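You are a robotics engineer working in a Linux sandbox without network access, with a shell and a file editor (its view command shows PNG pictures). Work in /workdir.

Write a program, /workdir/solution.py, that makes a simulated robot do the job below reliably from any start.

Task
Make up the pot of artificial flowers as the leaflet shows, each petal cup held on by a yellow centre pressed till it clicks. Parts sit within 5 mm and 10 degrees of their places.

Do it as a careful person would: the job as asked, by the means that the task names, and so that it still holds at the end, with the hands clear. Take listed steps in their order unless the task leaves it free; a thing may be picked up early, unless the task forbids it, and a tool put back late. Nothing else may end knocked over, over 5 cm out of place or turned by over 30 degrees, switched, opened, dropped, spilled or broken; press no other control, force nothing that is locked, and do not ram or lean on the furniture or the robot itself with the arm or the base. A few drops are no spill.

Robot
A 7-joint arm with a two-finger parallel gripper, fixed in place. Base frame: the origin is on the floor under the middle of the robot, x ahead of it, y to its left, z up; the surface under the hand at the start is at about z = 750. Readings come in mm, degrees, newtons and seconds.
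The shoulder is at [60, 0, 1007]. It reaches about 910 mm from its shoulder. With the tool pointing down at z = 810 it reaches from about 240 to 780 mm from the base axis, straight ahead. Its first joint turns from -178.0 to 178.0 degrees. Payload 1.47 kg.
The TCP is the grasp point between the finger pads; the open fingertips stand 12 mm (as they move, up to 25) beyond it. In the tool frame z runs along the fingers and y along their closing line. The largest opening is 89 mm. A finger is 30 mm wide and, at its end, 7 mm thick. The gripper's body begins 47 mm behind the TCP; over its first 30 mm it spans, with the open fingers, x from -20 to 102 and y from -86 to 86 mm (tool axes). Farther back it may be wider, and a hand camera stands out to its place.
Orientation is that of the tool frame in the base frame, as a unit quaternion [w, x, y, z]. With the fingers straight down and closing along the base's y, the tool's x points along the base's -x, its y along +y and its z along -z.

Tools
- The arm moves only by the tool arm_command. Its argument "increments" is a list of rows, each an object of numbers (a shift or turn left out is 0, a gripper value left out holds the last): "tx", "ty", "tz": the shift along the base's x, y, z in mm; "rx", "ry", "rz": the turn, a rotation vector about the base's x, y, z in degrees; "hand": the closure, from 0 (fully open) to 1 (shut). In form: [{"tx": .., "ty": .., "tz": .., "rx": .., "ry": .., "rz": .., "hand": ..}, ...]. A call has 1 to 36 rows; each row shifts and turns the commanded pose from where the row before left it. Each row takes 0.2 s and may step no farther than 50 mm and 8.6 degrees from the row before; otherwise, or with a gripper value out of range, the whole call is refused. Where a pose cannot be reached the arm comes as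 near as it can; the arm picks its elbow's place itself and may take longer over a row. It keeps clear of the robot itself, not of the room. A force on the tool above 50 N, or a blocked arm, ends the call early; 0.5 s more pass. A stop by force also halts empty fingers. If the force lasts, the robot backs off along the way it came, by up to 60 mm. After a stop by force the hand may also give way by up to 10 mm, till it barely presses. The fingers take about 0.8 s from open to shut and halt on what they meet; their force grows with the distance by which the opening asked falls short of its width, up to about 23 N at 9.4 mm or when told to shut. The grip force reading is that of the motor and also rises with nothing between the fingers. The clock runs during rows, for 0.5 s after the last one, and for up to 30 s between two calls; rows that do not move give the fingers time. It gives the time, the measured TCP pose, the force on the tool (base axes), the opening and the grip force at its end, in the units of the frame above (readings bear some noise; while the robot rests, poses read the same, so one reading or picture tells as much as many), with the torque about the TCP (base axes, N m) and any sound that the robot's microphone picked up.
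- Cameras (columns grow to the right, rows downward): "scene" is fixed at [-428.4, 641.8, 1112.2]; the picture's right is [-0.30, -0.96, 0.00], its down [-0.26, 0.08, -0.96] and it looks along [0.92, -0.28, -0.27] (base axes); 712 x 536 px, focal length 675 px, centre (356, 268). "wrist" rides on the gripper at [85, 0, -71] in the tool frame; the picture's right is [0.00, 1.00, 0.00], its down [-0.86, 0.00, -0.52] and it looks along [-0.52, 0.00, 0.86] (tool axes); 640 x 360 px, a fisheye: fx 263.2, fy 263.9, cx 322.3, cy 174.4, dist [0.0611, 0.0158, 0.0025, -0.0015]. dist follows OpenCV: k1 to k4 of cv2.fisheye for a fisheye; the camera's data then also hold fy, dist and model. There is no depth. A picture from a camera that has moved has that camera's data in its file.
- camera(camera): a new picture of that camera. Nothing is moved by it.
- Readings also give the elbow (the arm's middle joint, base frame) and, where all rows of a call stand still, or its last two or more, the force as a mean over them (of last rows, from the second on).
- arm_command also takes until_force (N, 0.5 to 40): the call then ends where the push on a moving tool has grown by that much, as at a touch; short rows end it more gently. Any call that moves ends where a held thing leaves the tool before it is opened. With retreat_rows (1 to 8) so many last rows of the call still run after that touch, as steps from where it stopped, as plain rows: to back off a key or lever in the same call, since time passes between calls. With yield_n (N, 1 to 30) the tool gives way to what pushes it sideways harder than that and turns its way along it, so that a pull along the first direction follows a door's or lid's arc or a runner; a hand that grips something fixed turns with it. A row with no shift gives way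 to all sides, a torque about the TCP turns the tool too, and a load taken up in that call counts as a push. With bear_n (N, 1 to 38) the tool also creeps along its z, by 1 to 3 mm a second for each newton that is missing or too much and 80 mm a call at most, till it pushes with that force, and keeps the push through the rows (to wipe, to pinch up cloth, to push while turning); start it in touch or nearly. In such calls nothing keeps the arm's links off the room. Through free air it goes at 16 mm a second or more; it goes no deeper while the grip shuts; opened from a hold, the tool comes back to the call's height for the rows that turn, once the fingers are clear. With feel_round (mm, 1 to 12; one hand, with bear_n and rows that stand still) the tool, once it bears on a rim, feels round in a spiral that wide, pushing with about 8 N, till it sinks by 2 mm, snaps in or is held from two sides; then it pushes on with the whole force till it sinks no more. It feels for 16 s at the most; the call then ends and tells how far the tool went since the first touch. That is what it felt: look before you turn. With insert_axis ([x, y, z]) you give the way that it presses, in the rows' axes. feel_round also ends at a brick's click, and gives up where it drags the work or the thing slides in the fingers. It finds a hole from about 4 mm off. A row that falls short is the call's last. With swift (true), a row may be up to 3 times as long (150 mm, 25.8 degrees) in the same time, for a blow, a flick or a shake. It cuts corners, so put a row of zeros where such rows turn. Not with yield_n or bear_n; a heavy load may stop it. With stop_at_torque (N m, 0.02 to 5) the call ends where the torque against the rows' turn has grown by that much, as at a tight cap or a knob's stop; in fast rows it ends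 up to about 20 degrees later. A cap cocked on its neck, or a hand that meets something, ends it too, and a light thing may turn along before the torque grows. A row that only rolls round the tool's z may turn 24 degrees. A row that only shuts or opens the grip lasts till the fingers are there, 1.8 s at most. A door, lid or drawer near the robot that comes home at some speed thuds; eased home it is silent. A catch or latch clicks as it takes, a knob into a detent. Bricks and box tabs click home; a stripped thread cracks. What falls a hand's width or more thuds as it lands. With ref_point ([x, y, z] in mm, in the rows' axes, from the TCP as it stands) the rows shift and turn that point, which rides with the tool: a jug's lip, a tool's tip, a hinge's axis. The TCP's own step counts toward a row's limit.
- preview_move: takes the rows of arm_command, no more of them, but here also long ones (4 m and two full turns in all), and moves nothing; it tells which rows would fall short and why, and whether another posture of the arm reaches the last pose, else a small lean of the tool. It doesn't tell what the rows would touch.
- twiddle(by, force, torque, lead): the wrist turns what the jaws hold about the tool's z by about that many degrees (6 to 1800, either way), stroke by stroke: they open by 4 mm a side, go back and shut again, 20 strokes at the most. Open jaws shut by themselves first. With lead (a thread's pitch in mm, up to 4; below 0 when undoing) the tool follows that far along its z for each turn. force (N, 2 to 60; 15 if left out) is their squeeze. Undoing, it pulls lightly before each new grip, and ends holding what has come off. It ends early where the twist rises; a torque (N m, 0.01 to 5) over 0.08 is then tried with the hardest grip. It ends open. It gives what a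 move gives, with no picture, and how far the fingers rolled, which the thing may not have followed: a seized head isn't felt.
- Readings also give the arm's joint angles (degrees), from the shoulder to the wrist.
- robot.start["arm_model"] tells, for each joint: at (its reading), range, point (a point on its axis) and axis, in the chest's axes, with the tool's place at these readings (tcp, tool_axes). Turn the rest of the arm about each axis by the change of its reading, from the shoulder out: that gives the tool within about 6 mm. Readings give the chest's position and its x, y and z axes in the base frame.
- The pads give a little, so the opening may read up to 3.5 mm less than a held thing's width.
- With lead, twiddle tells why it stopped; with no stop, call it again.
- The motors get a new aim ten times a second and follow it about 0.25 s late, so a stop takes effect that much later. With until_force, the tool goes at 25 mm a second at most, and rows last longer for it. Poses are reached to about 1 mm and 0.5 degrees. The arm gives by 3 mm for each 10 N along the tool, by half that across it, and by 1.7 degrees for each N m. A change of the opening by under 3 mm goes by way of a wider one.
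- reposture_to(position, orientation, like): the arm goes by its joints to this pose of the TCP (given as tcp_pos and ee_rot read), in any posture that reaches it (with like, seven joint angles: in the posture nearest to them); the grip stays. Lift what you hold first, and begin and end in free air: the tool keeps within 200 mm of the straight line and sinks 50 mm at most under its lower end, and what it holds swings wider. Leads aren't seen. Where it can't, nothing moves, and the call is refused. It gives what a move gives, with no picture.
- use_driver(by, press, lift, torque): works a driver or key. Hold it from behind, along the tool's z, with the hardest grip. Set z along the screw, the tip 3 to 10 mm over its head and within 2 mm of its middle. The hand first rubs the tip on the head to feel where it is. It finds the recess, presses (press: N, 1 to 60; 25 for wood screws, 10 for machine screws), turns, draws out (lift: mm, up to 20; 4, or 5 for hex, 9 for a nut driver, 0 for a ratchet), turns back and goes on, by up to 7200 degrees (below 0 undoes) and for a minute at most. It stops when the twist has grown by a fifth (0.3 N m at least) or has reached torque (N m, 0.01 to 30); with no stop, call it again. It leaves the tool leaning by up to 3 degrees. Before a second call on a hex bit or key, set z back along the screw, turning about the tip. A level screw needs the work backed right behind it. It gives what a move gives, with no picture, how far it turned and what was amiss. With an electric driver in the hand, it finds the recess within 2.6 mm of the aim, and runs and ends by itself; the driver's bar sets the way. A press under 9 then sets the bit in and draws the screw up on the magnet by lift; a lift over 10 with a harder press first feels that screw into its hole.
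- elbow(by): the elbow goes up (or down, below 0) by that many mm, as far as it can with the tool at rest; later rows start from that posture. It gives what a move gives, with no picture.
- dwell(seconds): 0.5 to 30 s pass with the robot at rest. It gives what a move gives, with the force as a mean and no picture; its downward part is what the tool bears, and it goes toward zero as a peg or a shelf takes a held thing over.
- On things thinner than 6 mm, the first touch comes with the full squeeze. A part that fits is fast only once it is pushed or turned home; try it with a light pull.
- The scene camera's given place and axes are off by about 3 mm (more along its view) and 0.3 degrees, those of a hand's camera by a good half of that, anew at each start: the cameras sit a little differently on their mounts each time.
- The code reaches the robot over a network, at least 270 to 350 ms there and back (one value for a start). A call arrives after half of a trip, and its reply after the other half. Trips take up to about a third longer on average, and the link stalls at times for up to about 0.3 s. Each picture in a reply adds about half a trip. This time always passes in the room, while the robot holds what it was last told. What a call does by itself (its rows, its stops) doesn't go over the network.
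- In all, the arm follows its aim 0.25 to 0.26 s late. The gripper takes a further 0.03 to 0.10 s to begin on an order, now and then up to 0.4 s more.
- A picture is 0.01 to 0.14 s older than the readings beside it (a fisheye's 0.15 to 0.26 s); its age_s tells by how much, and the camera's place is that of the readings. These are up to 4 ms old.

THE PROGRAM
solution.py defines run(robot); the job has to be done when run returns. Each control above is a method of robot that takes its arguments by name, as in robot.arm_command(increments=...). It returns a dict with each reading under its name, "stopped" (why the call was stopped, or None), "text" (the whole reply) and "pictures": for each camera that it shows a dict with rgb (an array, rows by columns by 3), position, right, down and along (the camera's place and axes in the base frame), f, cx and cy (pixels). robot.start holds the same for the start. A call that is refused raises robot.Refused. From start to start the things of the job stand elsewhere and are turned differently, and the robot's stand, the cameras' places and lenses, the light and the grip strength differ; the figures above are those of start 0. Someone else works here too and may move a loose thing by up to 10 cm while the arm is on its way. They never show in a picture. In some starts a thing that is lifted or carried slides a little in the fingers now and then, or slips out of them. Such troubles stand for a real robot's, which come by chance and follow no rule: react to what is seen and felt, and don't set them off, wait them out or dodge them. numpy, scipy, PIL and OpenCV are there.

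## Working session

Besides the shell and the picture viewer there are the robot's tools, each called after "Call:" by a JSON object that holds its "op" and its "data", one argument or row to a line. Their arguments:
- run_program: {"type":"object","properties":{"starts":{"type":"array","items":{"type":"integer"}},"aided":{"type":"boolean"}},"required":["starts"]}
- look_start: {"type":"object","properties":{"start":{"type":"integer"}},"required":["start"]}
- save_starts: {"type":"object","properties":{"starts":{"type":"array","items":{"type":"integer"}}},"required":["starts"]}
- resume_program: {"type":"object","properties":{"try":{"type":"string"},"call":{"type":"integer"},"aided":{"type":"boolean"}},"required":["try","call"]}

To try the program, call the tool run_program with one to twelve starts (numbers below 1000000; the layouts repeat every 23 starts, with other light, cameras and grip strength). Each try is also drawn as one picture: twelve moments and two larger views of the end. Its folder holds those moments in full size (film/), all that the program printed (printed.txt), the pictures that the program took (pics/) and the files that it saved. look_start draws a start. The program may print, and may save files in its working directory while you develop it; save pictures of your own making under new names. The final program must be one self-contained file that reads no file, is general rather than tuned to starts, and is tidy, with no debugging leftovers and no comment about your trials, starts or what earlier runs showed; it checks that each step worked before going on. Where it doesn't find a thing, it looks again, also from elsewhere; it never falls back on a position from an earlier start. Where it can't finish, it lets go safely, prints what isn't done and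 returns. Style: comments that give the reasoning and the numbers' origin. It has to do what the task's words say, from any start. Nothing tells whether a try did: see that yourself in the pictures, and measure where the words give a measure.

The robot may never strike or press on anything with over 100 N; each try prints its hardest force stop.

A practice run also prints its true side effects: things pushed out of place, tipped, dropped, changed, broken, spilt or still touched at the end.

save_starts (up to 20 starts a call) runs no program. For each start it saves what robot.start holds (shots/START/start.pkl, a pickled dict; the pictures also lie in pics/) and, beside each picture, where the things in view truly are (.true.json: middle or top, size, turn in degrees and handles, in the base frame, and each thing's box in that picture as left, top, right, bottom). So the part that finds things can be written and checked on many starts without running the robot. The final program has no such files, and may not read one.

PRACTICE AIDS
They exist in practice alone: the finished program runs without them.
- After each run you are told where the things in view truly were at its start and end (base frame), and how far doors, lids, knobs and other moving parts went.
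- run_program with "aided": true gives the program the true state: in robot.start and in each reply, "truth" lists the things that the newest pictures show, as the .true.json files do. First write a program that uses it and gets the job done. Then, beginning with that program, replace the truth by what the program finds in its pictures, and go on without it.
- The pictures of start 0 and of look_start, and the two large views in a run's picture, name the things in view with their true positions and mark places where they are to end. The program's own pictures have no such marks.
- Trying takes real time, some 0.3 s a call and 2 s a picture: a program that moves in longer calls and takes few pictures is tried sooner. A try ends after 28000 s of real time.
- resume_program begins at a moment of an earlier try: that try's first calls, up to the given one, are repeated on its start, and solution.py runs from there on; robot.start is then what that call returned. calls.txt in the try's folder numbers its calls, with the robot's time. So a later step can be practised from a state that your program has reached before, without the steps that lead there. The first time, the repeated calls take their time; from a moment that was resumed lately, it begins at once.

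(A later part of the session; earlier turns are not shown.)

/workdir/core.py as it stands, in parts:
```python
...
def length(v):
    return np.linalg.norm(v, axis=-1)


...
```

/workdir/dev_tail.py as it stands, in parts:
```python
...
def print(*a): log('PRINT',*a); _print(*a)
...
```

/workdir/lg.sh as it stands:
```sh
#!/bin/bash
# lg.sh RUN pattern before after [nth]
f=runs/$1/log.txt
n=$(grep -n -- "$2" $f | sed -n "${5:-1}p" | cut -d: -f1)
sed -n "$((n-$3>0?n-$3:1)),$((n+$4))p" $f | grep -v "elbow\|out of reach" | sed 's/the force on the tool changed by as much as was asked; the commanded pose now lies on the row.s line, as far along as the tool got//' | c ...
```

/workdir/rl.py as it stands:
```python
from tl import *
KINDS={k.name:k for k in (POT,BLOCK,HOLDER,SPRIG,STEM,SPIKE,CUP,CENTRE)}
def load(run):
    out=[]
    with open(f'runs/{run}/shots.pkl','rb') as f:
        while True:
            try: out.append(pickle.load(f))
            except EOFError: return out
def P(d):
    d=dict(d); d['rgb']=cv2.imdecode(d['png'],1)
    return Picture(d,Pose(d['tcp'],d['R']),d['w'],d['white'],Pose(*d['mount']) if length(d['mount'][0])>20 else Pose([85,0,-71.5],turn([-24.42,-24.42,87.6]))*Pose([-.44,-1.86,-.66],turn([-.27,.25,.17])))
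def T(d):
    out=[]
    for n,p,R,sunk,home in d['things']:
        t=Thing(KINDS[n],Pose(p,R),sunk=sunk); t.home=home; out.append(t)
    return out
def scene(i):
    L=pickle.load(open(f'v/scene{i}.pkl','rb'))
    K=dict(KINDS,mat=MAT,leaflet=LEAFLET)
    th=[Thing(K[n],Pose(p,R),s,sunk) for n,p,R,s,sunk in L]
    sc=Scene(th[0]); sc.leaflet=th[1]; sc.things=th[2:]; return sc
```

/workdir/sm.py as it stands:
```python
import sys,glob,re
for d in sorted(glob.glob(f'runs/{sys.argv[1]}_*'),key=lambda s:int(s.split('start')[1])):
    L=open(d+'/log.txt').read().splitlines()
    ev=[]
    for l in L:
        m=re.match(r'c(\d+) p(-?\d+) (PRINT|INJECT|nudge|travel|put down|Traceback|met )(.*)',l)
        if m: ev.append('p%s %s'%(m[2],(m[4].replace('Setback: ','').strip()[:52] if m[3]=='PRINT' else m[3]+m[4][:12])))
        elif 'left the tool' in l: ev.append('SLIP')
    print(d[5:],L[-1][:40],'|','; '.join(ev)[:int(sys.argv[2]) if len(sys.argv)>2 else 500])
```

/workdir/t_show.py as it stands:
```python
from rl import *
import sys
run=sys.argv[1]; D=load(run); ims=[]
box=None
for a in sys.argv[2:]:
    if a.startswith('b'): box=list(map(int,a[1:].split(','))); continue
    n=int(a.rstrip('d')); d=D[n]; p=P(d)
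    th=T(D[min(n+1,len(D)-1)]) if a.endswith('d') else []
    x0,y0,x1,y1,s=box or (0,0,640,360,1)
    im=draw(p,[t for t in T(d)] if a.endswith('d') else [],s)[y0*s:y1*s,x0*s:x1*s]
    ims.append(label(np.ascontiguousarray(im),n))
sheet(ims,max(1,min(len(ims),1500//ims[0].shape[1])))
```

Call:
{"op": "run_program", "data": {
  "starts": [0,2,3,6,7,10,14,15,16,19,20,21],
  "aided": true
}}

```text
start 0: the program ran to its end; ended at 1323 s after 642 calls; force stops 0; side effects: none; picture: runs/027_start0/film.png
truly, at the start (base frame, mm): square pot middle [413.0, 414.0, 791.0], turned -50.0 degrees; stem block middle [141.0, 590.0, 775.0], turned -91.0 degrees; flower stem middle [395.0, 579.0, 825.0], turned -45.0 degrees; petal cup middle [481.0, 322.0, 770.0], turned 14.0 degrees; flower stem middle [357.0, 618.0, 825.0], turned -45.0 degrees; petal cup middle [535.0, 223.0, 770.0], turned 122.0 degrees; flower stem middle [318.0, 658.0, 825.0], turned -45.0 degrees; petal cup middle [375.0, 267.0, 770.0], turned 100.0 degrees; flower stem middle [280.0, 697.0, 825.0], turned -45.0 degrees; petal cup middle [472.0, 162.0, 770.0], turned -99.0 degrees; leaf sprig middle [296.0, 510.0, 773.0], turned 169.0 degrees; leaf sprig middle [110.0, 517.0, 771.0], turned -25.0 degrees; leaf sprig middle [235.0, 362.0, 770.0], turned -82.0 degrees; leaf sprig middle [226.0, 593.0, 774.0], turned 7.0 degrees; bud spike middle [581.0, 369.0, 848.0], turned -45.0 degrees; flower centre middle [622.0, 280.0, 770.0], turned -121.0 degrees
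truly, at the end (base frame, mm): square pot middle [413.0, 414.0, 791.0], turned -50.0 degrees; stem block middle [412.0, 414.0, 819.0], turned -140.0 degrees; flower stem middle [436.0, 435.0, 870.0], turned -3.0 degrees; petal cup middle [446.0, 374.0, 927.0], turned 69.0 degrees; flower stem middle [392.0, 439.0, 870.0], turned 118.0 degrees; petal cup middle [372.0, 380.0, 927.0], turned -93.0 degrees; flower stem middle [388.0, 394.0, 870.0], turned 38.0 degrees; petal cup middle [378.0, 455.0, 927.0], turned -63.0 degrees; flower stem middle [433.0, 390.0, 870.0], turned 130.0 degrees; petal cup middle [451.0, 449.0, 927.0], turned 52.0 degrees; leaf sprig middle [452.0, 411.0, 856.0], turned 172.0 degrees; leaf sprig middle [373.0, 417.0, 856.0], turned 121.0 degrees; leaf sprig middle [416.0, 454.0, 855.0], turned 124.0 degrees; leaf sprig middle [409.0, 374.0, 855.0], turned 25.0 degrees; bud spike middle [479.0, 384.0, 839.0], turned -60.0 degrees; flower centre middle [377.0, 456.0, 933.0], turned -164.0 degrees
Setback: it slipped out of the fingers.
Setback: it slipped out of the fingers.
Left out: no bud spike is to be found.
Left out: no bud spike is to be found.
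Not done: the bud spike at hole (0, 0) of the block.

start 2: the program ran to its end; ended at 2144 s after 895 calls; force stops 0; side effects: none; picture: runs/027_start2/film.png
truly, at the start (base frame, mm): square pot middle [502.0, -9.0, 791.0], turned -89.0 degrees; stem block middle [367.0, -11.0, 775.0], turned -89.0 degrees; flower stem middle [575.0, 112.0, 825.0], turned -89.0 degrees; petal cup middle [433.0, -125.0, 770.0], turned -89.0 degrees; flower stem middle [574.0, 167.0, 825.0], turned -89.0 degrees; petal cup middle [435.0, -210.0, 770.0], turned -89.0 degrees; flower stem middle [573.0, 222.0, 825.0], turned -89.0 degrees; petal cup middle [289.0, -82.0, 766.0], turned 14.0 degrees; flower stem middle [572.0, 277.0, 825.0], turned -89.0 degrees; petal cup middle [333.0, -178.0, 770.0], turned 153.0 degrees; leaf sprig middle [420.0, 78.0, 773.0], turned 52.0 degrees; leaf sprig middle [568.0, -55.0, 773.0], turned -26.0 degrees; leaf sprig middle [506.0, 322.0, 768.0], turned 140.0 degrees; leaf sprig middle [389.0, 234.0, 773.0], turned 53.0 degrees; bud spike middle [564.0, -168.0, 848.0], turned -89.0 degrees; flower centre middle [639.0, -274.0, 762.0], turned -8.0 degrees
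truly, at the end (base frame, mm): square pot middle [502.0, -9.0, 791.0], turned -89.0 degrees; stem block middle [502.0, -8.0, 819.0], turned 91.0 degrees; flower stem middle [534.0, -7.0, 870.0], turned 36.0 degrees; petal cup middle [450.0, -9.0, 927.0], turned -9.0 degrees; flower stem middle [503.0, 24.0, 870.0], turned -124.0 degrees; petal cup middle [503.0, 45.0, 927.0], turned -27.0 degrees; flower stem middle [471.0, -9.0, 870.0], turned -34.0 degrees; petal cup middle [502.0, -60.0, 927.0], turned -48.0 degrees; flower stem middle [503.0, -40.0, 870.0], turned -87.0 degrees; petal cup middle [555.0, -5.0, 927.0], turned 122.0 degrees; leaf sprig middle [532.0, -35.0, 855.0], turned 89.0 degrees; leaf sprig middle [530.0, 21.0, 855.0], turned 174.0 degrees; leaf sprig middle [475.0, -37.0, 855.0], turned -10.0 degrees; leaf sprig middle [474.0, 20.0, 856.0], turned 139.0 degrees; bud spike middle [485.0, -11.0, 865.0], turned 100.0 degrees; flower centre middle [556.0, -5.0, 933.0], turned 157.0 degrees
Setback: it slipped out of the fingers.
Setback: it slipped out of the fingers.
Setback: the fingers missed the petal cup.
Setback: the petal cup is not where it was taken to be.
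Setback: the petal cup is not where it was taken to be.
Setback: it slipped out of the fingers.
Setback: it slipped out of the fingers.
Left out: no bud spike is to be found.
Left out: no bud spike is to be found.
Not done: the bud spike at hole (0, 0) of the block.

start 3: the program ran to its end; ended at 2494 s after 908 calls; force stops 0; side effects: none; picture: runs/027_start3/film.png
truly, at the start (base frame, mm): square pot middle [541.0, 41.0, 791.0], turned -65.0 degrees; stem block middle [355.0, 17.0, 775.0], turned -118.0 degrees; flower stem middle [592.0, 151.0, 825.0], turned -89.0 degrees; petal cup middle [497.0, -66.0, 770.0], turned -82.0 degrees; flower stem middle [591.0, 206.0, 825.0], turned -89.0 degrees; petal cup middle [465.0, -186.0, 770.0], turned -107.0 degrees; flower stem middle [591.0, 261.0, 825.0], turned -89.0 degrees; petal cup middle [340.0, -91.0, 770.0], turned -113.0 degrees; flower stem middle [590.0, 316.0, 825.0], turned -89.0 degrees; petal cup middle [340.0, -188.0, 770.0], turned -55.0 degrees; leaf sprig middle [465.0, 335.0, 772.0], turned 90.0 degrees; leaf sprig middle [301.0, 300.0, 767.0], turned -167.0 degrees; leaf sprig middle [403.0, 81.0, 773.0], turned -25.0 degrees; leaf sprig middle [550.0, 338.0, 777.0], turned 110.0 degrees; bud spike middle [580.0, -129.0, 848.0], turned -89.0 degrees; flower centre middle [709.0, -224.0, 762.0], turned 131.0 degrees
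truly, at the end (base frame, mm): square pot middle [541.0, 41.0, 791.0], turned -65.0 degrees; stem block middle [541.0, 41.0, 819.0], turned -65.0 degrees; flower stem middle [570.0, 55.0, 870.0], turned 61.0 degrees; petal cup middle [565.0, -6.0, 927.0], turned 136.0 degrees; flower stem middle [527.0, 70.0, 870.0], turned -100.0 degrees; petal cup middle [494.0, 18.0, 927.0], turned -155.0 degrees; flower stem middle [513.0, 27.0, 870.0], turned -10.0 degrees; petal cup middle [517.0, 88.0, 927.0], turned -53.0 degrees; flower stem middle [556.0, 13.0, 870.0], turned -100.0 degrees; petal cup middle [589.0, 64.0, 927.0], turned -76.0 degrees; leaf sprig middle [527.0, 3.0, 855.0], turned -30.0 degrees; leaf sprig middle [504.0, 55.0, 855.0], turned -100.0 degrees; leaf sprig middle [556.0, 79.0, 855.0], turned 130.0 degrees; leaf sprig middle [579.0, 28.0, 855.0], turned 100.0 degrees; bud spike middle [540.0, 44.0, 896.0], turned -161.0 degrees; flower centre middle [566.0, -7.0, 933.0], turned 78.0 degrees
Setback: it slipped out of the fingers.
Setback: the petal cup is not where it was taken to be.
Setback: it slipped out of the fingers.
Setback: a finger met something on its way to the flower centre.
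Setback: a finger met something on its way to the flower centre.
Setback: a finger met something on its way to the flower centre.
Setback: it slipped out of the fingers.
Setback: a finger met something on its way to the flower centre.
Setback: a finger met something on its way to the flower centre.
Setback: a finger met something on its way to the flower centre.
Setback: the flower centre is not where it was taken to be.
Setback: it slipped out of the fingers.
Setback: the robot refused a move (it found no way there; nothing moved).
The pot of flowers is made up.

start 6: the program ran to its end; ended at 1766 s after 726 calls; force stops 0; side effects: none; picture: runs/027_start6/film.png
truly, at the start (base frame, mm): square pot middle [402.0, 388.0, 791.0], turned -45.0 degrees; stem block middle [264.0, 312.0, 775.0], turned -166.0 degrees; flower stem middle [370.0, 526.0, 825.0], turned -45.0 degrees; petal cup middle [446.0, 272.0, 770.0], turned 97.0 degrees; flower stem middle [331.0, 565.0, 825.0], turned -45.0 degrees; petal cup middle [510.0, 181.0, 770.0], turned 162.0 degrees; flower stem middle [293.0, 604.0, 825.0], turned -45.0 degrees; petal cup middle [309.0, 174.0, 764.0], turned 49.0 degrees; flower stem middle [254.0, 643.0, 825.0], turned -45.0 degrees; petal cup middle [426.0, 91.0, 770.0], turned 158.0 degrees; leaf sprig middle [535.0, 446.0, 768.0], turned 101.0 degrees; leaf sprig middle [77.0, 436.0, 770.0], turned -140.0 degrees; leaf sprig middle [264.0, 382.0, 773.0], turned -55.0 degrees; leaf sprig middle [162.0, 601.0, 770.0], turned -67.0 degrees; bud spike middle [558.0, 318.0, 848.0], turned -45.0 degrees; flower centre middle [682.0, 194.0, 756.0], turned -135.0 degrees
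truly, at the end (base frame, mm): square pot middle [402.0, 388.0, 791.0], turned -45.0 degrees; stem block middle [403.0, 389.0, 819.0], turned -135.0 degrees; flower stem middle [426.0, 411.0, 870.0], turned 33.0 degrees; petal cup middle [365.0, 425.0, 927.0], turned -116.0 degrees; flower stem middle [380.0, 411.0, 870.0], turned 123.0 degrees; petal cup middle [441.0, 353.0, 927.0], turned 89.0 degrees; flower stem middle [426.0, 367.0, 870.0], turned 91.0 degrees; petal cup middle [367.0, 351.0, 927.0], turned -157.0 degrees; flower stem middle [381.0, 366.0, 870.0], turned -2.0 degrees; petal cup middle [441.0, 425.0, 927.0], turned -162.0 degrees; leaf sprig middle [443.0, 389.0, 855.0], turned 120.0 degrees; leaf sprig middle [363.0, 389.0, 855.0], turned -60.0 degrees; leaf sprig middle [402.0, 349.0, 855.0], turned -77.0 degrees; leaf sprig middle [403.0, 429.0, 855.0], turned -128.0 degrees; bud spike middle [401.0, 391.0, 896.0], turned -124.0 degrees; flower centre middle [366.0, 350.0, 933.0], turned 60.0 degrees
Setback: it slipped out of the fingers.
Setback: it slipped out of the fingers.
Setback: it slipped out of the fingers.
The pot of flowers is made up.

start 7: the program ran to its end; ended at 2044 s after 850 calls; force stops 0; side effects: none; picture: runs/027_start7/film.png
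truly, at the start (base frame, mm): square pot middle [508.0, 107.0, 791.0], turned -90.0 degrees; stem block middle [336.0, 138.0, 775.0], turned 46.0 degrees; flower stem middle [584.0, 227.0, 825.0], turned -90.0 degrees; petal cup middle [478.0, 1.0, 770.0], turned -2.0 degrees; flower stem middle [584.0, 282.0, 825.0], turned -90.0 degrees; petal cup middle [475.0, -83.0, 770.0], turned 158.0 degrees; flower stem middle [584.0, 337.0, 825.0], turned -90.0 degrees; petal cup middle [396.0, 30.0, 770.0], turned -108.0 degrees; flower stem middle [584.0, 392.0, 825.0], turned -90.0 degrees; petal cup middle [337.0, -120.0, 770.0], turned -47.0 degrees; leaf sprig middle [666.0, -36.0, 768.0], turned 102.0 degrees; leaf sprig middle [520.0, 445.0, 768.0], turned 148.0 degrees; leaf sprig middle [447.0, 307.0, 773.0], turned -8.0 degrees; leaf sprig middle [369.0, 279.0, 776.0], turned -165.0 degrees; bud spike middle [568.0, -53.0, 848.0], turned -90.0 degrees; flower centre middle [593.0, -142.0, 770.0], turned 75.0 degrees
truly, at the end (base frame, mm): square pot middle [508.0, 107.0, 791.0], turned -90.0 degrees; stem block middle [508.0, 108.0, 822.0], turned 0.0 degrees; flower stem middle [508.0, 146.0, 868.0], turned 78.0 degrees; petal cup middle [455.0, 124.0, 929.0], turned 151.0 degrees; flower stem middle [540.0, 116.0, 872.0], turned -36.0 degrees; petal cup middle [560.0, 125.0, 929.0], turned -129.0 degrees; flower stem middle [476.0, 116.0, 872.0], turned 147.0 degrees; petal cup middle [507.0, 70.0, 937.0], turned 37.0 degrees; flower stem middle [508.0, 83.0, 877.0], turned 34.0 degrees; petal cup middle [509.0, 175.0, 923.0], turned -29.0 degrees; leaf sprig middle [537.0, 85.0, 862.0], turned 96.0 degrees; leaf sprig middle [479.0, 141.0, 855.0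], turned -113.0 degrees; leaf sprig middle [536.0, 141.0, 855.0], turned -75.0 degrees; leaf sprig middle [480.0, 85.0, 862.0], turned 104.0 degrees; bud spike middle [493.0, 158.0, 826.0], turned -77.0 degrees; flower centre middle [507.0, 70.0, 942.0], turned 16.0 degrees
Setback: it slipped out of the fingers.
Setback: the petal cup is not where it was taken to be.
Setback: it slipped out of the fingers.
Setback: it slipped out of the fingers.
Left out: no bud spike is to be found.
Left out: no bud spike is to be found.
Not done: the bud spike at hole (0, 0) of the block.

start 10: the program ran to its end; ended at 1433 s after 609 calls; force stops 0; side effects: none; picture: runs/027_start10/film.png
truly, at the start (base frame, mm): square pot middle [386.0, 508.0, 791.0], turned 112.0 degrees; stem block middle [238.0, 391.0, 775.0], turned -139.0 degrees; flower stem middle [335.0, 632.0, 825.0], turned -45.0 degrees; petal cup middle [422.0, 401.0, 770.0], turned 135.0 degrees; flower stem middle [296.0, 671.0, 825.0], turned -45.0 degrees; petal cup middle [503.0, 321.0, 770.0], turned 170.0 degrees; flower stem middle [257.0, 710.0, 825.0], turned -45.0 degrees; petal cup middle [330.0, 322.0, 770.0], turned -171.0 degrees; flower stem middle [218.0, 749.0, 825.0], turned -45.0 degrees; petal cup middle [383.0, 170.0, 764.0], turned -143.0 degrees; leaf sprig middle [282.0, 589.0, 773.0], turned -147.0 degrees; leaf sprig middle [55.0, 610.0, 773.0], turned -43.0 degrees; leaf sprig middle [122.0, 489.0, 773.0], turned -116.0 degrees; leaf sprig middle [95.0, 679.0, 770.0], turned -132.0 degrees; bud spike middle [522.0, 424.0, 848.0], turned -45.0 degrees; flower centre middle [655.0, 347.0, 770.0], turned -61.0 degrees
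truly, at the end (base frame, mm): square pot middle [386.0, 508.0, 791.0], turned 112.0 degrees; stem block middle [386.0, 508.0, 819.0], turned -158.0 degrees; flower stem middle [416.0, 521.0, 870.0], turned -13.0 degrees; petal cup middle [338.0, 489.0, 927.0], turned 148.0 degrees; flower stem middle [375.0, 538.0, 870.0], turned 67.0 degrees; petal cup middle [407.0, 460.0, 927.0], turned 17.0 degrees; flower stem middle [357.0, 496.0, 870.0], turned 36.0 degrees; petal cup middle [368.0, 557.0, 927.0], turned 94.0 degrees; petal cup middle [435.0, 530.0, 927.0], turned 71.0 degrees; leaf sprig middle [423.0, 494.0, 856.0], turned -150.0 degrees; leaf sprig middle [372.0, 471.0, 855.0], turned 27.0 degrees; leaf sprig middle [402.0, 546.0, 855.0], turned -151.0 degrees; leaf sprig middle [350.0, 524.0, 856.0], turned 38.0 degrees; bud spike middle [384.0, 506.0, 896.0], turned -113.0 degrees; flower centre middle [367.0, 559.0, 933.0], turned -79.0 degrees; flower centre middle [336.0, 488.0, 933.0], turned 40.0 degrees
Setback: it slipped out of the fingers.
Setback: it slipped out of the fingers.
Setback: it slipped out of the fingers.
The pot of flowers is made up.

start 14: the program ran to its end; ended at 1398 s after 659 calls; force stops 0; side effects: none; picture: runs/027_start14/film.png
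truly, at the start (base frame, mm): square pot middle [564.0, -76.0, 791.0], turned -32.0 degrees; stem block middle [374.0, -60.0, 775.0], turned -90.0 degrees; flower stem middle [584.0, 60.0, 825.0], turned -90.0 degrees; petal cup middle [401.0, -141.0, 770.0], turned 120.0 degrees; flower stem middle [584.0, 115.0, 825.0], turned -90.0 degrees; petal cup middle [456.0, -266.0, 770.0], turned -124.0 degrees; flower stem middle [584.0, 170.0, 825.0], turned -90.0 degrees; petal cup middle [309.0, -160.0, 770.0], turned 149.0 degrees; flower stem middle [584.0, 225.0, 825.0], turned -90.0 degrees; petal cup middle [290.0, -258.0, 764.0], turned -138.0 degrees; leaf sprig middle [407.0, 217.0, 773.0], turned -173.0 degrees; leaf sprig middle [463.0, 283.0, 768.0], turned -41.0 degrees; leaf sprig middle [415.0, 6.0, 773.0], turned -6.0 degrees; leaf sprig middle [340.0, 200.0, 772.0], turned -108.0 degrees; bud spike middle [569.0, -220.0, 848.0], turned -90.0 degrees; flower centre middle [608.0, -288.0, 770.0], turned -119.0 degrees
truly, at the end (base frame, mm): square pot middle [564.0, -76.0, 791.0], turned -32.0 degrees; stem block middle [564.0, -77.0, 819.0], turned -122.0 degrees; flower stem middle [582.0, -51.0, 870.0], turned -158.0 degrees; petal cup middle [521.0, -47.0, 927.0], turned 21.0 degrees; flower stem middle [591.0, -95.0, 870.0], turned -45.0 degrees; petal cup middle [594.0, -34.0, 927.0], turned -127.0 degrees; flower stem middle [538.0, -59.0, 870.0], turned -67.0 degrees; petal cup middle [537.0, -122.0, 927.0], turned -34.0 degrees; flower stem middle [547.0, -104.0, 870.0], turned 23.0 degrees; petal cup middle [608.0, -107.0, 927.0], turned -173.0 degrees; leaf sprig middle [556.0, -38.0, 855.0], turned -128.0 degrees; leaf sprig middle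 [573.0, -116.0, 856.0], turned 138.0 degrees; leaf sprig middle [525.0, -86.0, 855.0], turned -117.0 degrees; leaf sprig middle [603.0, -68.0, 856.0], turned -104.0 degrees; bud spike middle [565.0, -160.0, 838.0], turned -66.0 degrees; flower centre middle [609.0, -107.0, 933.0], turned -147.0 degrees
Setback: it slipped out of the fingers.
Setback: the petal cup does not show in the fingers.
Setback: it slipped out of the fingers.
Left out: no bud spike is to be found.
Left out: no bud spike is to be found.
Not done: the bud spike at hole (0, 0) of the block.

start 15: the program ran to its end; ended at 1327 s after 583 calls; force stops 0; side effects: none; picture: runs/027_start15/film.png
truly, at the start (base frame, mm): square pot middle [461.0, -8.0, 791.0], turned -90.0 degrees; stem block middle [304.0, 22.0, 775.0], turned -69.0 degrees; flower stem middle [536.0, 112.0, 825.0], turned -90.0 degrees; petal cup middle [375.0, -102.0, 770.0], turned 177.0 degrees; flower stem middle [536.0, 167.0, 825.0], turned -90.0 degrees; petal cup middle [354.0, -188.0, 770.0], turned 139.0 degrees; flower stem middle [535.0, 222.0, 825.0], turned -90.0 degrees; petal cup middle [270.0, -59.0, 770.0], turned -17.0 degrees; flower stem middle [535.0, 277.0, 825.0], turned -90.0 degrees; petal cup middle [269.0, -196.0, 770.0], turned 153.0 degrees; leaf sprig middle [458.0, 97.0, 773.0], turned 90.0 degrees; leaf sprig middle [407.0, 284.0, 773.0], turned -110.0 degrees; leaf sprig middle [247.0, 75.0, 770.0], turned -21.0 degrees; leaf sprig middle [368.0, 316.0, 768.0], turned 134.0 degrees; bud spike middle [522.0, -168.0, 848.0], turned -90.0 degrees; flower centre middle [562.0, -220.0, 770.0], turned 69.0 degrees
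truly, at the end (base frame, mm): square pot middle [461.0, -8.0, 791.0], turned -90.0 degrees; stem block middle [461.0, -7.0, 819.0], turned -90.0 degrees; flower stem middle [462.0, 24.0, 870.0], turned -125.0 degrees; petal cup middle [461.0, -60.0, 927.0], turned 177.0 degrees; flower stem middle [493.0, -7.0, 870.0], turned 36.0 degrees; petal cup middle [514.0, -5.0, 927.0], turned 112.0 degrees; flower stem middle [429.0, -7.0, 870.0], turned -34.0 degrees; petal cup middle [409.0, -7.0, 927.0], turned 152.0 degrees; flower stem middle [461.0, -39.0, 870.0], turned -123.0 degrees; petal cup middle [463.0, 45.0, 927.0], turned 178.0 degrees; leaf sprig middle [489.0, -36.0, 855.0], turned 1.0 degrees; leaf sprig middle [433.0, 21.0, 855.0], turned -92.0 degrees; leaf sprig middle [433.0, -36.0, 855.0], turned -54.0 degrees; leaf sprig middle [489.0, 21.0, 855.0], turned -148.0 degrees; bud spike middle [461.0, -10.0, 896.0], turned -56.0 degrees; flower centre middle [407.0, -7.0, 933.0], turned -94.0 degrees
Setback: it slipped out of the fingers.
Setback: it slipped out of the fingers.
The pot of flowers is made up.

start 16: the program ran to its end; ended at 1560 s after 694 calls; force stops 0; side effects: none; picture: runs/027_start16/film.png
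truly, at the start (base frame, mm): square pot middle [394.0, 462.0, 791.0], turned 150.0 degrees; stem block middle [349.0, 334.0, 775.0], turned -52.0 degrees; flower stem middle [398.0, 578.0, 825.0], turned -44.0 degrees; petal cup middle [495.0, 322.0, 770.0], turned 176.0 degrees; flower stem middle [359.0, 616.0, 825.0], turned -44.0 degrees; petal cup middle [527.0, 251.0, 770.0], turned -44.0 degrees; flower stem middle [319.0, 654.0, 825.0], turned -44.0 degrees; petal cup middle [421.0, 267.0, 770.0], turned 136.0 degrees; flower stem middle [280.0, 693.0, 825.0], turned -44.0 degrees; petal cup middle [394.0, 169.0, 763.0], turned 75.0 degrees; leaf sprig middle [168.0, 635.0, 768.0], turned 180.0 degrees; leaf sprig middle [484.0, 502.0, 773.0], turned 43.0 degrees; leaf sprig middle [246.0, 328.0, 768.0], turned -1.0 degrees; leaf sprig middle [159.0, 525.0, 773.0], turned 144.0 degrees; bud spike middle [588.0, 371.0, 848.0], turned -44.0 degrees; flower centre middle [720.0, 219.0, 762.0], turned -148.0 degrees
truly, at the end (base frame, mm): square pot middle [394.0, 462.0, 791.0], turned 150.0 degrees; stem block middle [394.0, 463.0, 819.0], turned 150.0 degrees; flower stem middle [410.0, 490.0, 870.0], turned 24.0 degrees; petal cup middle [349.0, 491.0, 927.0], turned 37.0 degrees; flower stem middle [367.0, 480.0, 870.0], turned 138.0 degrees; petal cup middle [366.0, 419.0, 927.0], turned 81.0 degrees; flower stem middle [377.0, 436.0, 870.0], turned 48.0 degrees; petal cup middle [422.0, 508.0, 927.0], turned 178.0 degrees; flower stem middle [421.0, 447.0, 870.0], turned 154.0 degrees; petal cup middle [439.0, 436.0, 927.0], turned 100.0 degrees; leaf sprig middle [432.0, 474.0, 855.0], turned 145.0 degrees; leaf sprig middle [355.0, 453.0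, 855.0], turned -35.0 degrees; leaf sprig middle [404.0, 424.0, 855.0], turned 60.0 degrees; leaf sprig middle [384.0, 502.0, 855.0], turned -121.0 degrees; bud spike middle [391.0, 462.0, 896.0], turned 93.0 degrees; flower centre middle [365.0, 417.0, 933.0], turned 19.0 degrees
Setback: it slipped out of the fingers.
Setback: it slipped out of the fingers.
Setback: it slipped out of the fingers.
The pot of flowers is made up.

start 19: the program ran to its end; ended at 1359 s after 589 calls; force stops 0; side effects: none; picture: runs/027_start19/film.png
truly, at the start (base frame, mm): square pot middle [320.0, 460.0, 791.0], turned -46.0 degrees; stem block middle [249.0, 369.0, 775.0], turned -36.0 degrees; flower stem middle [291.0, 598.0, 825.0], turned -46.0 degrees; petal cup middle [349.0, 328.0, 770.0], turned -46.0 degrees; flower stem middle [253.0, 638.0, 825.0], turned -46.0 degrees; petal cup middle [422.0, 255.0, 770.0], turned 73.0 degrees; flower stem middle [215.0, 678.0, 825.0], turned -46.0 degrees; petal cup middle [301.0, 280.0, 771.0], turned -15.0 degrees; flower stem middle [177.0, 717.0, 825.0], turned -46.0 degrees; petal cup middle [321.0, 193.0, 770.0], turned -60.0 degrees; leaf sprig middle [139.0, 406.0, 773.0], turned -152.0 degrees; leaf sprig middle [-11.0, 602.0, 770.0], turned -72.0 degrees; leaf sprig middle [139.0, 544.0, 773.0], turned 24.0 degrees; leaf sprig middle [41.0, 497.0, 773.0], turned 22.0 degrees; bud spike middle [475.0, 386.0, 848.0], turned -46.0 degrees; flower centre middle [550.0, 269.0, 770.0], turned 6.0 degrees
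truly, at the end (base frame, mm): square pot middle [320.0, 460.0, 791.0], turned -46.0 degrees; stem block middle [320.0, 460.0, 819.0], turned -46.0 degrees; flower stem middle [343.0, 482.0, 870.0], turned 166.0 degrees; petal cup middle [358.0, 423.0, 927.0], turned -76.0 degrees; flower stem middle [299.0, 484.0, 870.0], turned 122.0 degrees; petal cup middle [358.0, 497.0, 927.0], turned -129.0 degrees; flower stem middle [297.0, 439.0, 870.0], turned -5.0 degrees; petal cup middle [282.0, 425.0, 927.0], turned 29.0 degrees; flower stem middle [343.0, 438.0, 870.0], turned 124.0 degrees; petal cup middle [285.0, 499.0, 927.0], turned 136.0 degrees; leaf sprig middle [319.0, 420.0, 855.0], turned 39.0 degrees; leaf sprig middle [321.0, 500.0, 855.0], turned 149.0 degrees; leaf sprig middle [360.0, 460.0, 856.0], turned -55.0 degrees; leaf sprig middle [280.0, 461.0, 856.0], turned 118.0 degrees; bud spike middle [318.0, 460.0, 896.0], turned 79.0 degrees; flower centre middle [284.0, 500.0, 933.0], turned -136.0 degrees
Setback: it slipped out of the fingers.
Setback: it slipped out of the fingers.
The pot of flowers is made up.

start 20: the program ran to its end; ended at 1367 s after 586 calls; force stops 0; side effects: none; picture: runs/027_start20/film.png
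truly, at the start (base frame, mm): square pot middle [328.0, 459.0, 791.0], turned -45.0 degrees; stem block middle [215.0, 394.0, 775.0], turned 56.0 degrees; flower stem middle [297.0, 597.0, 825.0], turned -45.0 degrees; petal cup middle [355.0, 355.0, 770.0], turned -113.0 degrees; flower stem middle [258.0, 636.0, 825.0], turned -45.0 degrees; petal cup middle [419.0, 268.0, 770.0], turned -45.0 degrees; flower stem middle [219.0, 675.0, 825.0], turned -43.0 degrees; petal cup middle [284.0, 252.0, 770.0], turned -73.0 degrees; flower stem middle [181.0, 714.0, 825.0], turned -45.0 degrees; petal cup middle [359.0, 208.0, 770.0], turned -45.0 degrees; leaf sprig middle [488.0, 475.0, 772.0], turned 60.0 degrees; leaf sprig middle [178.0, 655.0, 773.0], turned 31.0 degrees; leaf sprig middle [46.0, 561.0, 773.0], turned -123.0 degrees; leaf sprig middle [64.0, 601.0, 771.0], turned 53.0 degrees; bud spike middle [483.0, 387.0, 848.0], turned -45.0 degrees; flower centre middle [610.0, 390.0, 762.0], turned 21.0 degrees
truly, at the end (base frame, mm): square pot middle [328.0, 459.0, 791.0], turned -45.0 degrees; stem block middle [327.0, 459.0, 819.0], turned 45.0 degrees; flower stem middle [350.0, 482.0, 870.0], turned 167.0 degrees; petal cup middle [365.0, 423.0, 927.0], turned -152.0 degrees; flower stem middle [305.0, 437.0, 870.0], turned 32.0 degrees; petal cup middle [290.0, 423.0, 927.0], turned 147.0 degrees; flower stem middle [305.0, 482.0, 870.0], turned -89.0 degrees; petal cup middle [365.0, 496.0, 927.0], turned 110.0 degrees; flower stem middle [350.0, 437.0, 870.0], turned 132.0 degrees; petal cup middle [291.0, 497.0, 927.0], turned -22.0 degrees; leaf sprig middle [287.0, 460.0, 855.0], turned -81.0 degrees; leaf sprig middle [367.0, 459.0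, 856.0], turned -47.0 degrees; leaf sprig middle [328.0, 499.0, 855.0], turned 142.0 degrees; leaf sprig middle [327.0, 419.0, 855.0], turned 40.0 degrees; bud spike middle [329.0, 458.0, 896.0], turned -34.0 degrees; flower centre middle [366.0, 497.0, 933.0], turned 108.0 degrees
Setback: it slipped out of the fingers.
Setback: the petal cup is not where it was taken to be.
Setback: it slipped out of the fingers.
The pot of flowers is made up.

start 21: the program crashed; ended at 2323 s after 1001 calls; force stops 0; side effects: posy heart2 is still touched; picture: runs/027_start21/film.png
truly, at the start (base frame, mm): square pot middle [585.0, -33.0, 791.0], turned -53.0 degrees; stem block middle [392.0, -91.0, 775.0], turned -136.0 degrees; flower stem middle [584.0, 60.0, 825.0], turned -90.0 degrees; petal cup middle [479.0, -174.0, 770.0], turned 147.0 degrees; flower stem middle [584.0, 115.0, 825.0], turned -90.0 degrees; petal cup middle [439.0, -260.0, 770.0], turned -90.0 degrees; flower stem middle [584.0, 170.0, 825.0], turned -90.0 degrees; petal cup middle [377.0, -187.0, 770.0], turned 113.0 degrees; flower stem middle [584.0, 225.0, 825.0], turned -90.0 degrees; petal cup middle [354.0, -260.0, 770.0], turned -90.0 degrees; leaf sprig middle [362.0, 285.0, 768.0], turned -151.0 degrees; leaf sprig middle [316.0, 15.0, 770.0], turned 47.0 degrees; leaf sprig middle [636.0, -142.0, 768.0], turned -58.0 degrees; leaf sprig middle [493.0, 40.0, 792.0], turned -22.0 degrees; bud spike middle [569.0, -220.0, 848.0], turned -90.0 degrees; flower centre middle [662.0, -360.0, 762.0], turned 23.0 degrees
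truly, at the end (base frame, mm): square pot middle [585.0, -33.0, 791.0], turned -54.0 degrees; stem block middle [585.0, -33.0, 819.0], turned -145.0 degrees; flower stem middle [603.0, -60.0, 870.0], turned -67.0 degrees; petal cup middle [543.0, -65.0, 927.0], turned -89.0 degrees; flower stem middle [559.0, -52.0, 870.0], turned -1.0 degrees; petal cup middle [627.0, -2.0, 927.0], turned -118.0 degrees; flower stem middle [611.0, -14.0, 870.0], turned 23.0 degrees; petal cup middle [614.0, -77.0, 927.0], turned 173.0 degrees; flower stem middle [566.0, -7.0, 870.0], turned -91.0 degrees; petal cup middle [554.0, 9.0, 927.0], turned -25.0 degrees; leaf sprig middle [592.0, 6.0, 855.0], turned 140.0 degrees; leaf sprig middle [545.0, -26.0, 855.0], turned -70.0 degrees; leaf sprig middle [579.0, -72.0, 856.0], turned 123.0 degrees; leaf sprig middle [624.0, -40.0, 856.0], turned -152.0 degrees; bud spike middle [569.0, -220.0, 848.0], turned -90.0 degrees; flower centre middle [542.0, -65.0, 933.0], turned 172.0 degrees
Setback: it slipped out of the fingers.
Setback: it slipped out of the fingers.
Setback: a finger met something on its way to the flower centre.
Setback: the flower centre is not where it was taken to be.
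Setback: the fingers missed the flower centre.
Setback: the flower centre does not go in.
Setback: the flower centre does not go in.
drill too long
```

```bash
cd /workdir; python sm.py 027 330; W=170 ./lg.sh 027_start7 "== stem block" 0 12; grep -h "push stem block" runs/02[347]*/log.txt | cut -c1-90
```

```text
027_start0 c642 p202 END cpu 73 real 2194 | p76 INJECT petal cup 1; p76 it slipped out of the fingers.; p143 INJECT bud spike 7; p143 it slipped out of the fingers.; p178 Left out: no bud spike is to be found.; p202 Left out: no bud spike is to be found.; p202 Not done: the bud spike at hole (0, 0) of the block.
027_start2 c895 p267 END cpu 129 real 3192 | p17 INJECT stem block ; p17 it slipped out of the fingers.; p23 put down stem block ; p26 put down stem block ; p49 travel: reposture ; p62 put down leaf sprig ; p95 INJECT petal cup 1; p95 it slipped out of the fingers.; p113 the fingers missed the petal cup.; p116 put down petal cup [; p130 the petal cup is not where it was ta
027_start3 c907 p224 END cpu 248 real 3731 | p44 put down leaf sprig ; p77 INJECT petal cup 1; p77 it slipped out of the fingers.; p82 the petal cup is not where it was taken to be.; p112 put down petal cup [; p144 INJECT flower cent; p144 it slipped out of the fingers.; p150 met (20 35 -11.5; p150 a finger met something on its way to the flower cent; p153 met (20 35 -11.5
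027_start6 c726 p185 END cpu 121 real 2717 | p42 put down leaf sprig ; p75 INJECT petal cup 1; p75 it slipped out of the fingers.; p105 put down petal cup [; SLIP; p121 it slipped out of the fingers.; p129 travel: reposture ; p141 put down flower cent; p144 put down flower cent; p147 put down flower cent; p157 put down flower cent; p160 put down flower cent; p171 INJECT bu
027_start7 c850 p236 END cpu 157 real 3230 | p30 put down leaf sprig ; p39 put down leaf sprig ; p48 put down leaf sprig ; p81 INJECT petal cup 1; p81 it slipped out of the fingers.; p102 the petal cup is not where it was taken to be.; p108 put down petal cup [; p121 put down petal cup [; p153 INJECT flower cent; p153 it slipped out of the fingers.; p158 nudge 6.64 [-7.7 ;
027_start10 c609 p170 END cpu 79 real 2372 | p17 INJECT stem block ; p17 it slipped out of the fingers.; p23 put down stem block ; p51 put down leaf sprig ; p78 travel: reposture ; p84 INJECT petal cup 1; p84 it slipped out of the fingers.; p106 put down petal cup [; p117 put down petal cup [; p159 INJECT bud spike 6; p159 it slipped out of the fingers.; p170 The pot of fl
027_start14 c659 p210 END cpu 69 real 2272 | p76 INJECT petal cup 1; p76 it slipped out of the fingers.; p109 the petal cup does not show in the fingers.; p109 put down petal cup [; p151 INJECT bud spike 8; p151 it slipped out of the fingers.; p157 travel: reposture ; p172 travel: reposture ; p186 Left out: no bud spike is to be found.; p188 travel: reposture ; p197 travel
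027_start15 c583 p158 END cpu 77 real 2118 | p44 put down leaf sprig ; p77 INJECT petal cup 1; p77 it slipped out of the fingers.; p144 INJECT bud spike 4; p144 it slipped out of the fingers.; p150 put down bud spike [; p158 The pot of flowers is made up.
027_start16 c694 p178 END cpu 80 real 2573 | p17 INJECT stem block ; p17 it slipped out of the fingers.; p23 put down stem block ; p26 put down stem block ; p60 put down leaf sprig ; p95 INJECT petal cup 1; p95 it slipped out of the fingers.; p164 INJECT bud spike 3; p164 it slipped out of the fingers.; p170 put down bud spike [; p178 The pot of flowers is made up.
027_start19 c589 p161 END cpu 72 real 2221 | p38 put down leaf sprig ; p47 put down leaf sprig ; p80 INJECT petal cup 1; p80 it slipped out of the fingers.; p147 INJECT bud spike 9; p147 it slipped out of the fingers.; p153 put down bud spike [; p161 The pot of flowers is made up.
027_start20 c586 p164 END cpu 83 real 2174 | p36 put down leaf sprig ; p45 put down leaf sprig ; p78 INJECT petal cup 1; p78 it slipped out of the fingers.; p99 the petal cup is not where it was taken to be.; p150 INJECT bud spike 4; p150 it slipped out of the fingers.; p156 put down bud spike [; p164 The pot of flowers is made up.
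027_start21 c1001 p230 END cpu 154 real 3690 | p36 put down leaf sprig ; p45 put down leaf sprig ; p78 INJECT petal cup 1; p78 it slipped out of the fingers.; p137 INJECT flower cent; p137 it slipped out of the fingers.; p143 met (12 -90 10 4; p143 a finger met something on its way to the flower cent; p145 nudge 11.15 [-5.7; p147 nudge 10.45 [2.4 ; p149 the flower centre is 
c35 p14 == stem block (0 0)
c40 p16 inspect <block [335.7 137.8 775.0] t0.0 b46 s0.95> moved [0.1 -0.0 0.3] scores (0.96 0.94)
c40 p16 fetch <block [335.7 137.8 775.0] t0.0 b46 s0.95> cost 0.07 0.00 (0.20)
c43 p17 pregrasp <block [335.7 137.8 775.0] t0.0 b46 s0.95> scores (0.96 0.94 0.93)
c45 p17 grasp (28 0 0 6 14) width 58.00 force [0.2 0.5 0.4] err [0.5 0.1 -0.6]
c47 p18 held <block [335.4 138.1 800.2] t0.1 b46 s0.84> foot [-0.3 0.0 -0.3] turn 0.10 (0.84 0.85) shows 0.84
c49 p19 track <pot [508.7 107.1 791.0] t0.0 b0 s1.00> [0.2 0.6 0.0] -0.15 0.95 0
c51 p20 held <block [509.1 104.9 852.1] t0.1 b0 s0.77> foot [-0.2 0.1 -0.0] turn 0.28 (0.77 0.77) shows 0.77
c51 p20 track <pot [508.5 107.4 791.0] t0.0 b-0 s0.99> [-0.2 0.3 0.0] -0.43 0.97 0
c59 p20 push stem block foot [-0.3 0.5 0.2] force [-0.4 0.4 -1.3] True ()
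c63 p21 track <holes [508.7 107.7 819.0] t0.0 b0 s0.91> [0.0 0.6 0.0] 0.09 0.89 9
c63 p21 == leaf sprig (1 1)
c58 p18 push stem block foot [-1.0 0.4 -0.0] force [-0.2 0.5 -1.2] True ()
c48 p18 push stem block foot [0.2 0.3 0.4] force [-0.4 0.1 -1.9] True ()
c46 p18 push stem block foot [0.8 -0.0 0.1] force [-0.8 1.0 -0.9] True ()
c49 p18 push stem block foot [-0.2 0.2 0.1] force [0.2 0.0 -0.6] True ()
c43 p18 push stem block foot [-0.4 1.1 0.3] force [0.6 -0.1 -0.3] True ()
c47 p18 push stem block foot [-0.1 -0.1 0.3] force [0.4 -0.6 -1.5] True ()
c51 p18 push stem block foot [0.2 1.1 0.1] force [0.6 -0.3 0.5] True ()
c57 p20 push stem block foot [0.4 0.7 0.3] force [-1.1 0.4 -0.0] True ()
c50 p20 push stem block foot [-0.4 0.2 0.4] force [1.6 -0.4 -0.6] True ()
c64 p20 push stem block foot [1.1 0.4 0.0] force [-0.5 0.2 -0.1] True ()
c52 p20 push stem block foot [0.0 -0.8 5.7] force [0.2 0.2 -1.2] True ()
c61 p21 push stem block foot [0.6 0.1 3.6] force [3.5 0.3 -1.1] True ()
c50 p20 push stem block foot [-0.1 -0.0 0.3] force [-0.1 -0.1 -0.8] True ()
c55 p20 push stem block foot [0.7 0.2 0.2] force [-0.6 0.9 -0.6] True ()
c51 p20 push stem block foot [-0.2 0.1 0.6] force [-0.3 0.0 1.0] True ()
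c50 p20 push stem block foot [0.3 0.0 0.2] force [-0.3 0.2 -0.3] True ()
c50 p20 push stem block foot [-0.2 0.5 0.1] force [0.5 0.1 -0.6] True ()
c55 p20 push stem block foot [-0.0 -0.3 0.3] force [0.5 0.9 -0.4] True ()
c57 p20 push stem block foot [-0.3 0.7 0.2] force [-0.2 -0.4 0.0] True ()
c52 p20 push stem block foot [-0.6 0.7 0.3] force [-0.5 0.4 -0.8] True ()
c60 p20 push stem block foot [0.3 -0.5 0.1] force [0.2 -0.2 -0.2] True ()
c96 p29 push stem block foot [0.1 0.6 0.4] force [-0.5 0.8 -0.6] True ()
c52 p20 push stem block foot [-0.4 0.4 0.6] force [0.1 0.1 -1.0] True ()
c54 p20 push stem block foot [-0.0 0.8 0.4] force [-0.6 0.6 -0.9] True ()
c115 p32 push stem block foot [-0.1 0.5 0.5] force [-1.0 1.3 0.1] True ()
c55 p20 push stem block foot [-0.3 -0.1 0.3] force [0.3 -0.6 -0.7] True ()
c116 p32 push stem block foot [0.2 0.1 0.1] force [0.4 -1.3 -1.5] True ()
c53 p20 push stem block foot [-0.3 0.5 0.1] force [-0.1 0.4 -0.6] True ()
c59 p20 push stem block foot [-0.3 0.1 0.1] force [-2.0 0.2 -0.3] True ()
c59 p20 push stem block foot [-0.1 0.5 0.5] force [0.2 -0.0 -1.1] True ()
c48 p20 push stem block foot [-0.1 0.5 0.8] force [-1.3 -0.6 -0.9] True ()
c59 p20 push stem block foot [-0.3 0.5 0.2] force [-0.4 0.4 -1.3] True ()
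```

```bash
cd /workdir && cat > t_tr.py <<'E'
from rl import *
import sys
D=load(sys.argv[1]); name=sys.argv[2]; last=None
for n,d in enumerate(D):
    for t in d['truth'] or []:
        if name in str(t.get('name')):
            m=np.array(t['middle'])
            if last is None or length(m-last)>1.4: print(n,m,end=' | ')
            last=m
E
python t_tr.py 027_start7 block; echo; W=160 ./lg.sh 027_start7 "== leaf sprig" 0 0 >/dev/null; grep -n "push \|nudge\|met \|PRINT" runs/027_start7/log.txt | cut -c1-120 | sed -n 2,30p; grep -c . runs/024_start12/log.txt; grep -l "foot \[0.6 0.1 3.6\]" runs/*/log.txt
```

```text
23:c81 p26 push leaf sprig foot [-0.5 0.4 1.3] force [-0.9 1.1 -0.3] True ()
39:c124 p35 push leaf sprig foot [0.4 0.7 -0.1] force [-1.2 0.2 -0.2] True ()
55:c161 p44 push leaf sprig foot [0.0 -1.2 0.7] force [-0.7 1.0 -0.9] True ()
71:c204 p53 push leaf sprig foot [-0.4 -0.6 1.5] force [-0.8 0.2 -0.4] True ()
80:c225 p59 push flower stem foot [-0.1 0.2 1.1] force [-0.2 0.4 -0.6] True ()
89:c249 p65 push flower stem foot [0.3 0.4 1.0] force [0.0 -0.6 -0.2] True ()
98:c270 p71 push flower stem foot [0.8 -0.4 0.6] force [-0.7 -1.5 -0.3] True ()
107:c292 p77 push flower stem foot [0.2 -0.4 1.5] force [-1.0 -0.1 -0.9] True ()
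113:c310 p81 PRINT Setback: it slipped out of the fingers.
124:c337 p91 push petal cup foot [0.2 1.0 1.8] force [0.0 -0.4 -1.3] True ()
135:c368 p99 push petal cup foot [-0.2 -0.0 1.4] force [0.1 -0.6 -1.6] True ()
139:c377 p102 PRINT Setback: the petal cup is not where it was taken to be.
156:c428 p115 push petal cup foot [-1.3 0.6 -2.0] force [-0.0 -0.5 -0.9] True ()
174:c483 p128 push petal cup foot [1.6 -0.1 1.8] force [0.1 0.1 -0.4] True ()
185:c508 p135 push flower centre foot [-0.9 -0.3 0.6] force [-0.3 -0.0 -0.8] True (heard: snap)
196:c534 p142 push flower centre foot [-0.3 -0.0 1.2] force [0.4 -0.2 -0.9] True (heard: snap)
207:c559 p149 push flower centre foot [0.3 1.1 1.2] force [0.0 0.7 -0.8] True (heard: snap)
215:c579 p153 PRINT Setback: it slipped out of the fingers.
222:c591 p158 nudge 6.64 [-7.7 17.4 -4.2] [0.9 0.5 0.0] 40.00 5.13
226:c602 p160 nudge 6.66 [-6.0 24.4 12.8] [1.0 -0.2 0.0] 40.00 3.03
247:c690 p172 push flower centre foot [0.5 0.0 1.5] force [0.3 0.1 -0.4] True (heard: snap)
256:c709 p177 PRINT Setback: it slipped out of the fingers.
272:c792 p212 PRINT Left out: no bud spike is to be found.
282:c847 p236 PRINT Left out: no bud spike is to be found.
283:c850 p236 PRINT Not done: the bud spike at hole (0, 0) of the block.
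203
runs/024_start13/log.txtTraceback (most recent call last):
  File "/workdir/t_tr.py", line 7, in <module>
    m=np.array(t['middle'])
               ~^^^^^^^^^^
KeyError: 'middle'
```

```bash
cd /workdir && python - <<'E'
from rl import *
D=load('027_start7'); print(D[30]['truth'][0])
E
grep "track\|check" runs/027_start7/log.txt | cut -c1-120 | sed -n 3,22p; python t_show.py 027_start7 135 150 178 179
```

```text
{'name': 'square pot', 'centre': [508.0, 107.0, 791.0], 'size': [98.0, 98.0, 66.0], 'yaw': -90.0, 'tilt': 0, 'foot_top_z': [758.0, 824.0]}
c63 p21 track <holes [508.7 107.7 819.0] t0.0 b0 s0.91> [0.0 0.6 0.0] 0.09 0.89 9
c78 p26 track <holes [508.0 105.8 819.0] t0.0 b0 s0.79> [-0.7 -1.9 0.0] 0.22 0.56 3
c85 p27 check <sprig [536.3 134.2 854.0] t31.8 b45 s0.97> [1.2 0.7 -0.8]
c121 p35 track <holes [509.3 105.3 819.0] t0.0 b1 s0.90> [1.2 -0.5 0.0] 0.31 0.83 3
c128 p36 check <sprig [479.7 134.6 853.8] t32.5 b134 s0.86> [-0.7 1.9 -1.2]
c159 p44 track <holes [509.4 107.7 819.0] t0.0 b0 s0.94> [1.3 1.9 0.0] -0.37 0.56 3
c165 p45 check <sprig [480.8 79.4 853.9] t32.2 b-136 s0.90> [-1.4 -0.9 -1.0]
c200 p53 track <holes [506.8 108.8 819.0] t0.0 b-0 s0.75> [-2.5 1.1 0.0] -0.28 0.48 3
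c208 p54 check <sprig [535.3 80.2 853.8] t32.4 b-45 s0.91> [1.3 -1.3 -1.1]
c222 p59 track <holes [507.0 108.1 819.0] t0.0 b-0 s0.93> [0.2 -0.7 0.0] -0.20 0.85 5
c229 p60 check <stem [539.0 107.1 868.4] t18.8 b-3 s0.97> [-0.4 -1.5 0.1]
c246 p65 track <holes [507.2 107.9 819.0] t0.0 b-0 s0.97> [0.2 -0.2 0.0] 0.38 0.97 4
c253 p66 check <stem [507.6 140.2 868.4] t18.8 b88 s0.93> [0.6 -0.3 0.1]
c268 p71 track <holes [507.7 108.2 819.0] t0.0 b-0 s0.99> [0.7 0.1 0.0] 0.27 0.97 3
c274 p72 check <stem [475.5 108.2 868.5] t18.2 b-180 s0.90> [1.2 -0.3 0.4]
c289 p77 track <holes [507.6 108.4 819.0] t0.0 b-0 s0.97> [0.5 0.3 0.0] -0.01 0.95 2
c296 p78 check <stem [506.6 75.8 868.3] t19.2 b-91 s0.95> [-0.5 -0.2 -0.1]
c512 p136 check <centre [561.4 107.2 932.0] t19.2 b-1 s0.75> [-1.5 0.5 0.5]
c538 p143 check <centre [508.0 161.0 931.4] t18.5 b89 s0.96> [0.0 0.6 -0.2]
c563 p150 check <centre [453.0 109.0 931.2] t19.1 b179 s0.90> [-2.1 0.6 -0.7]
```

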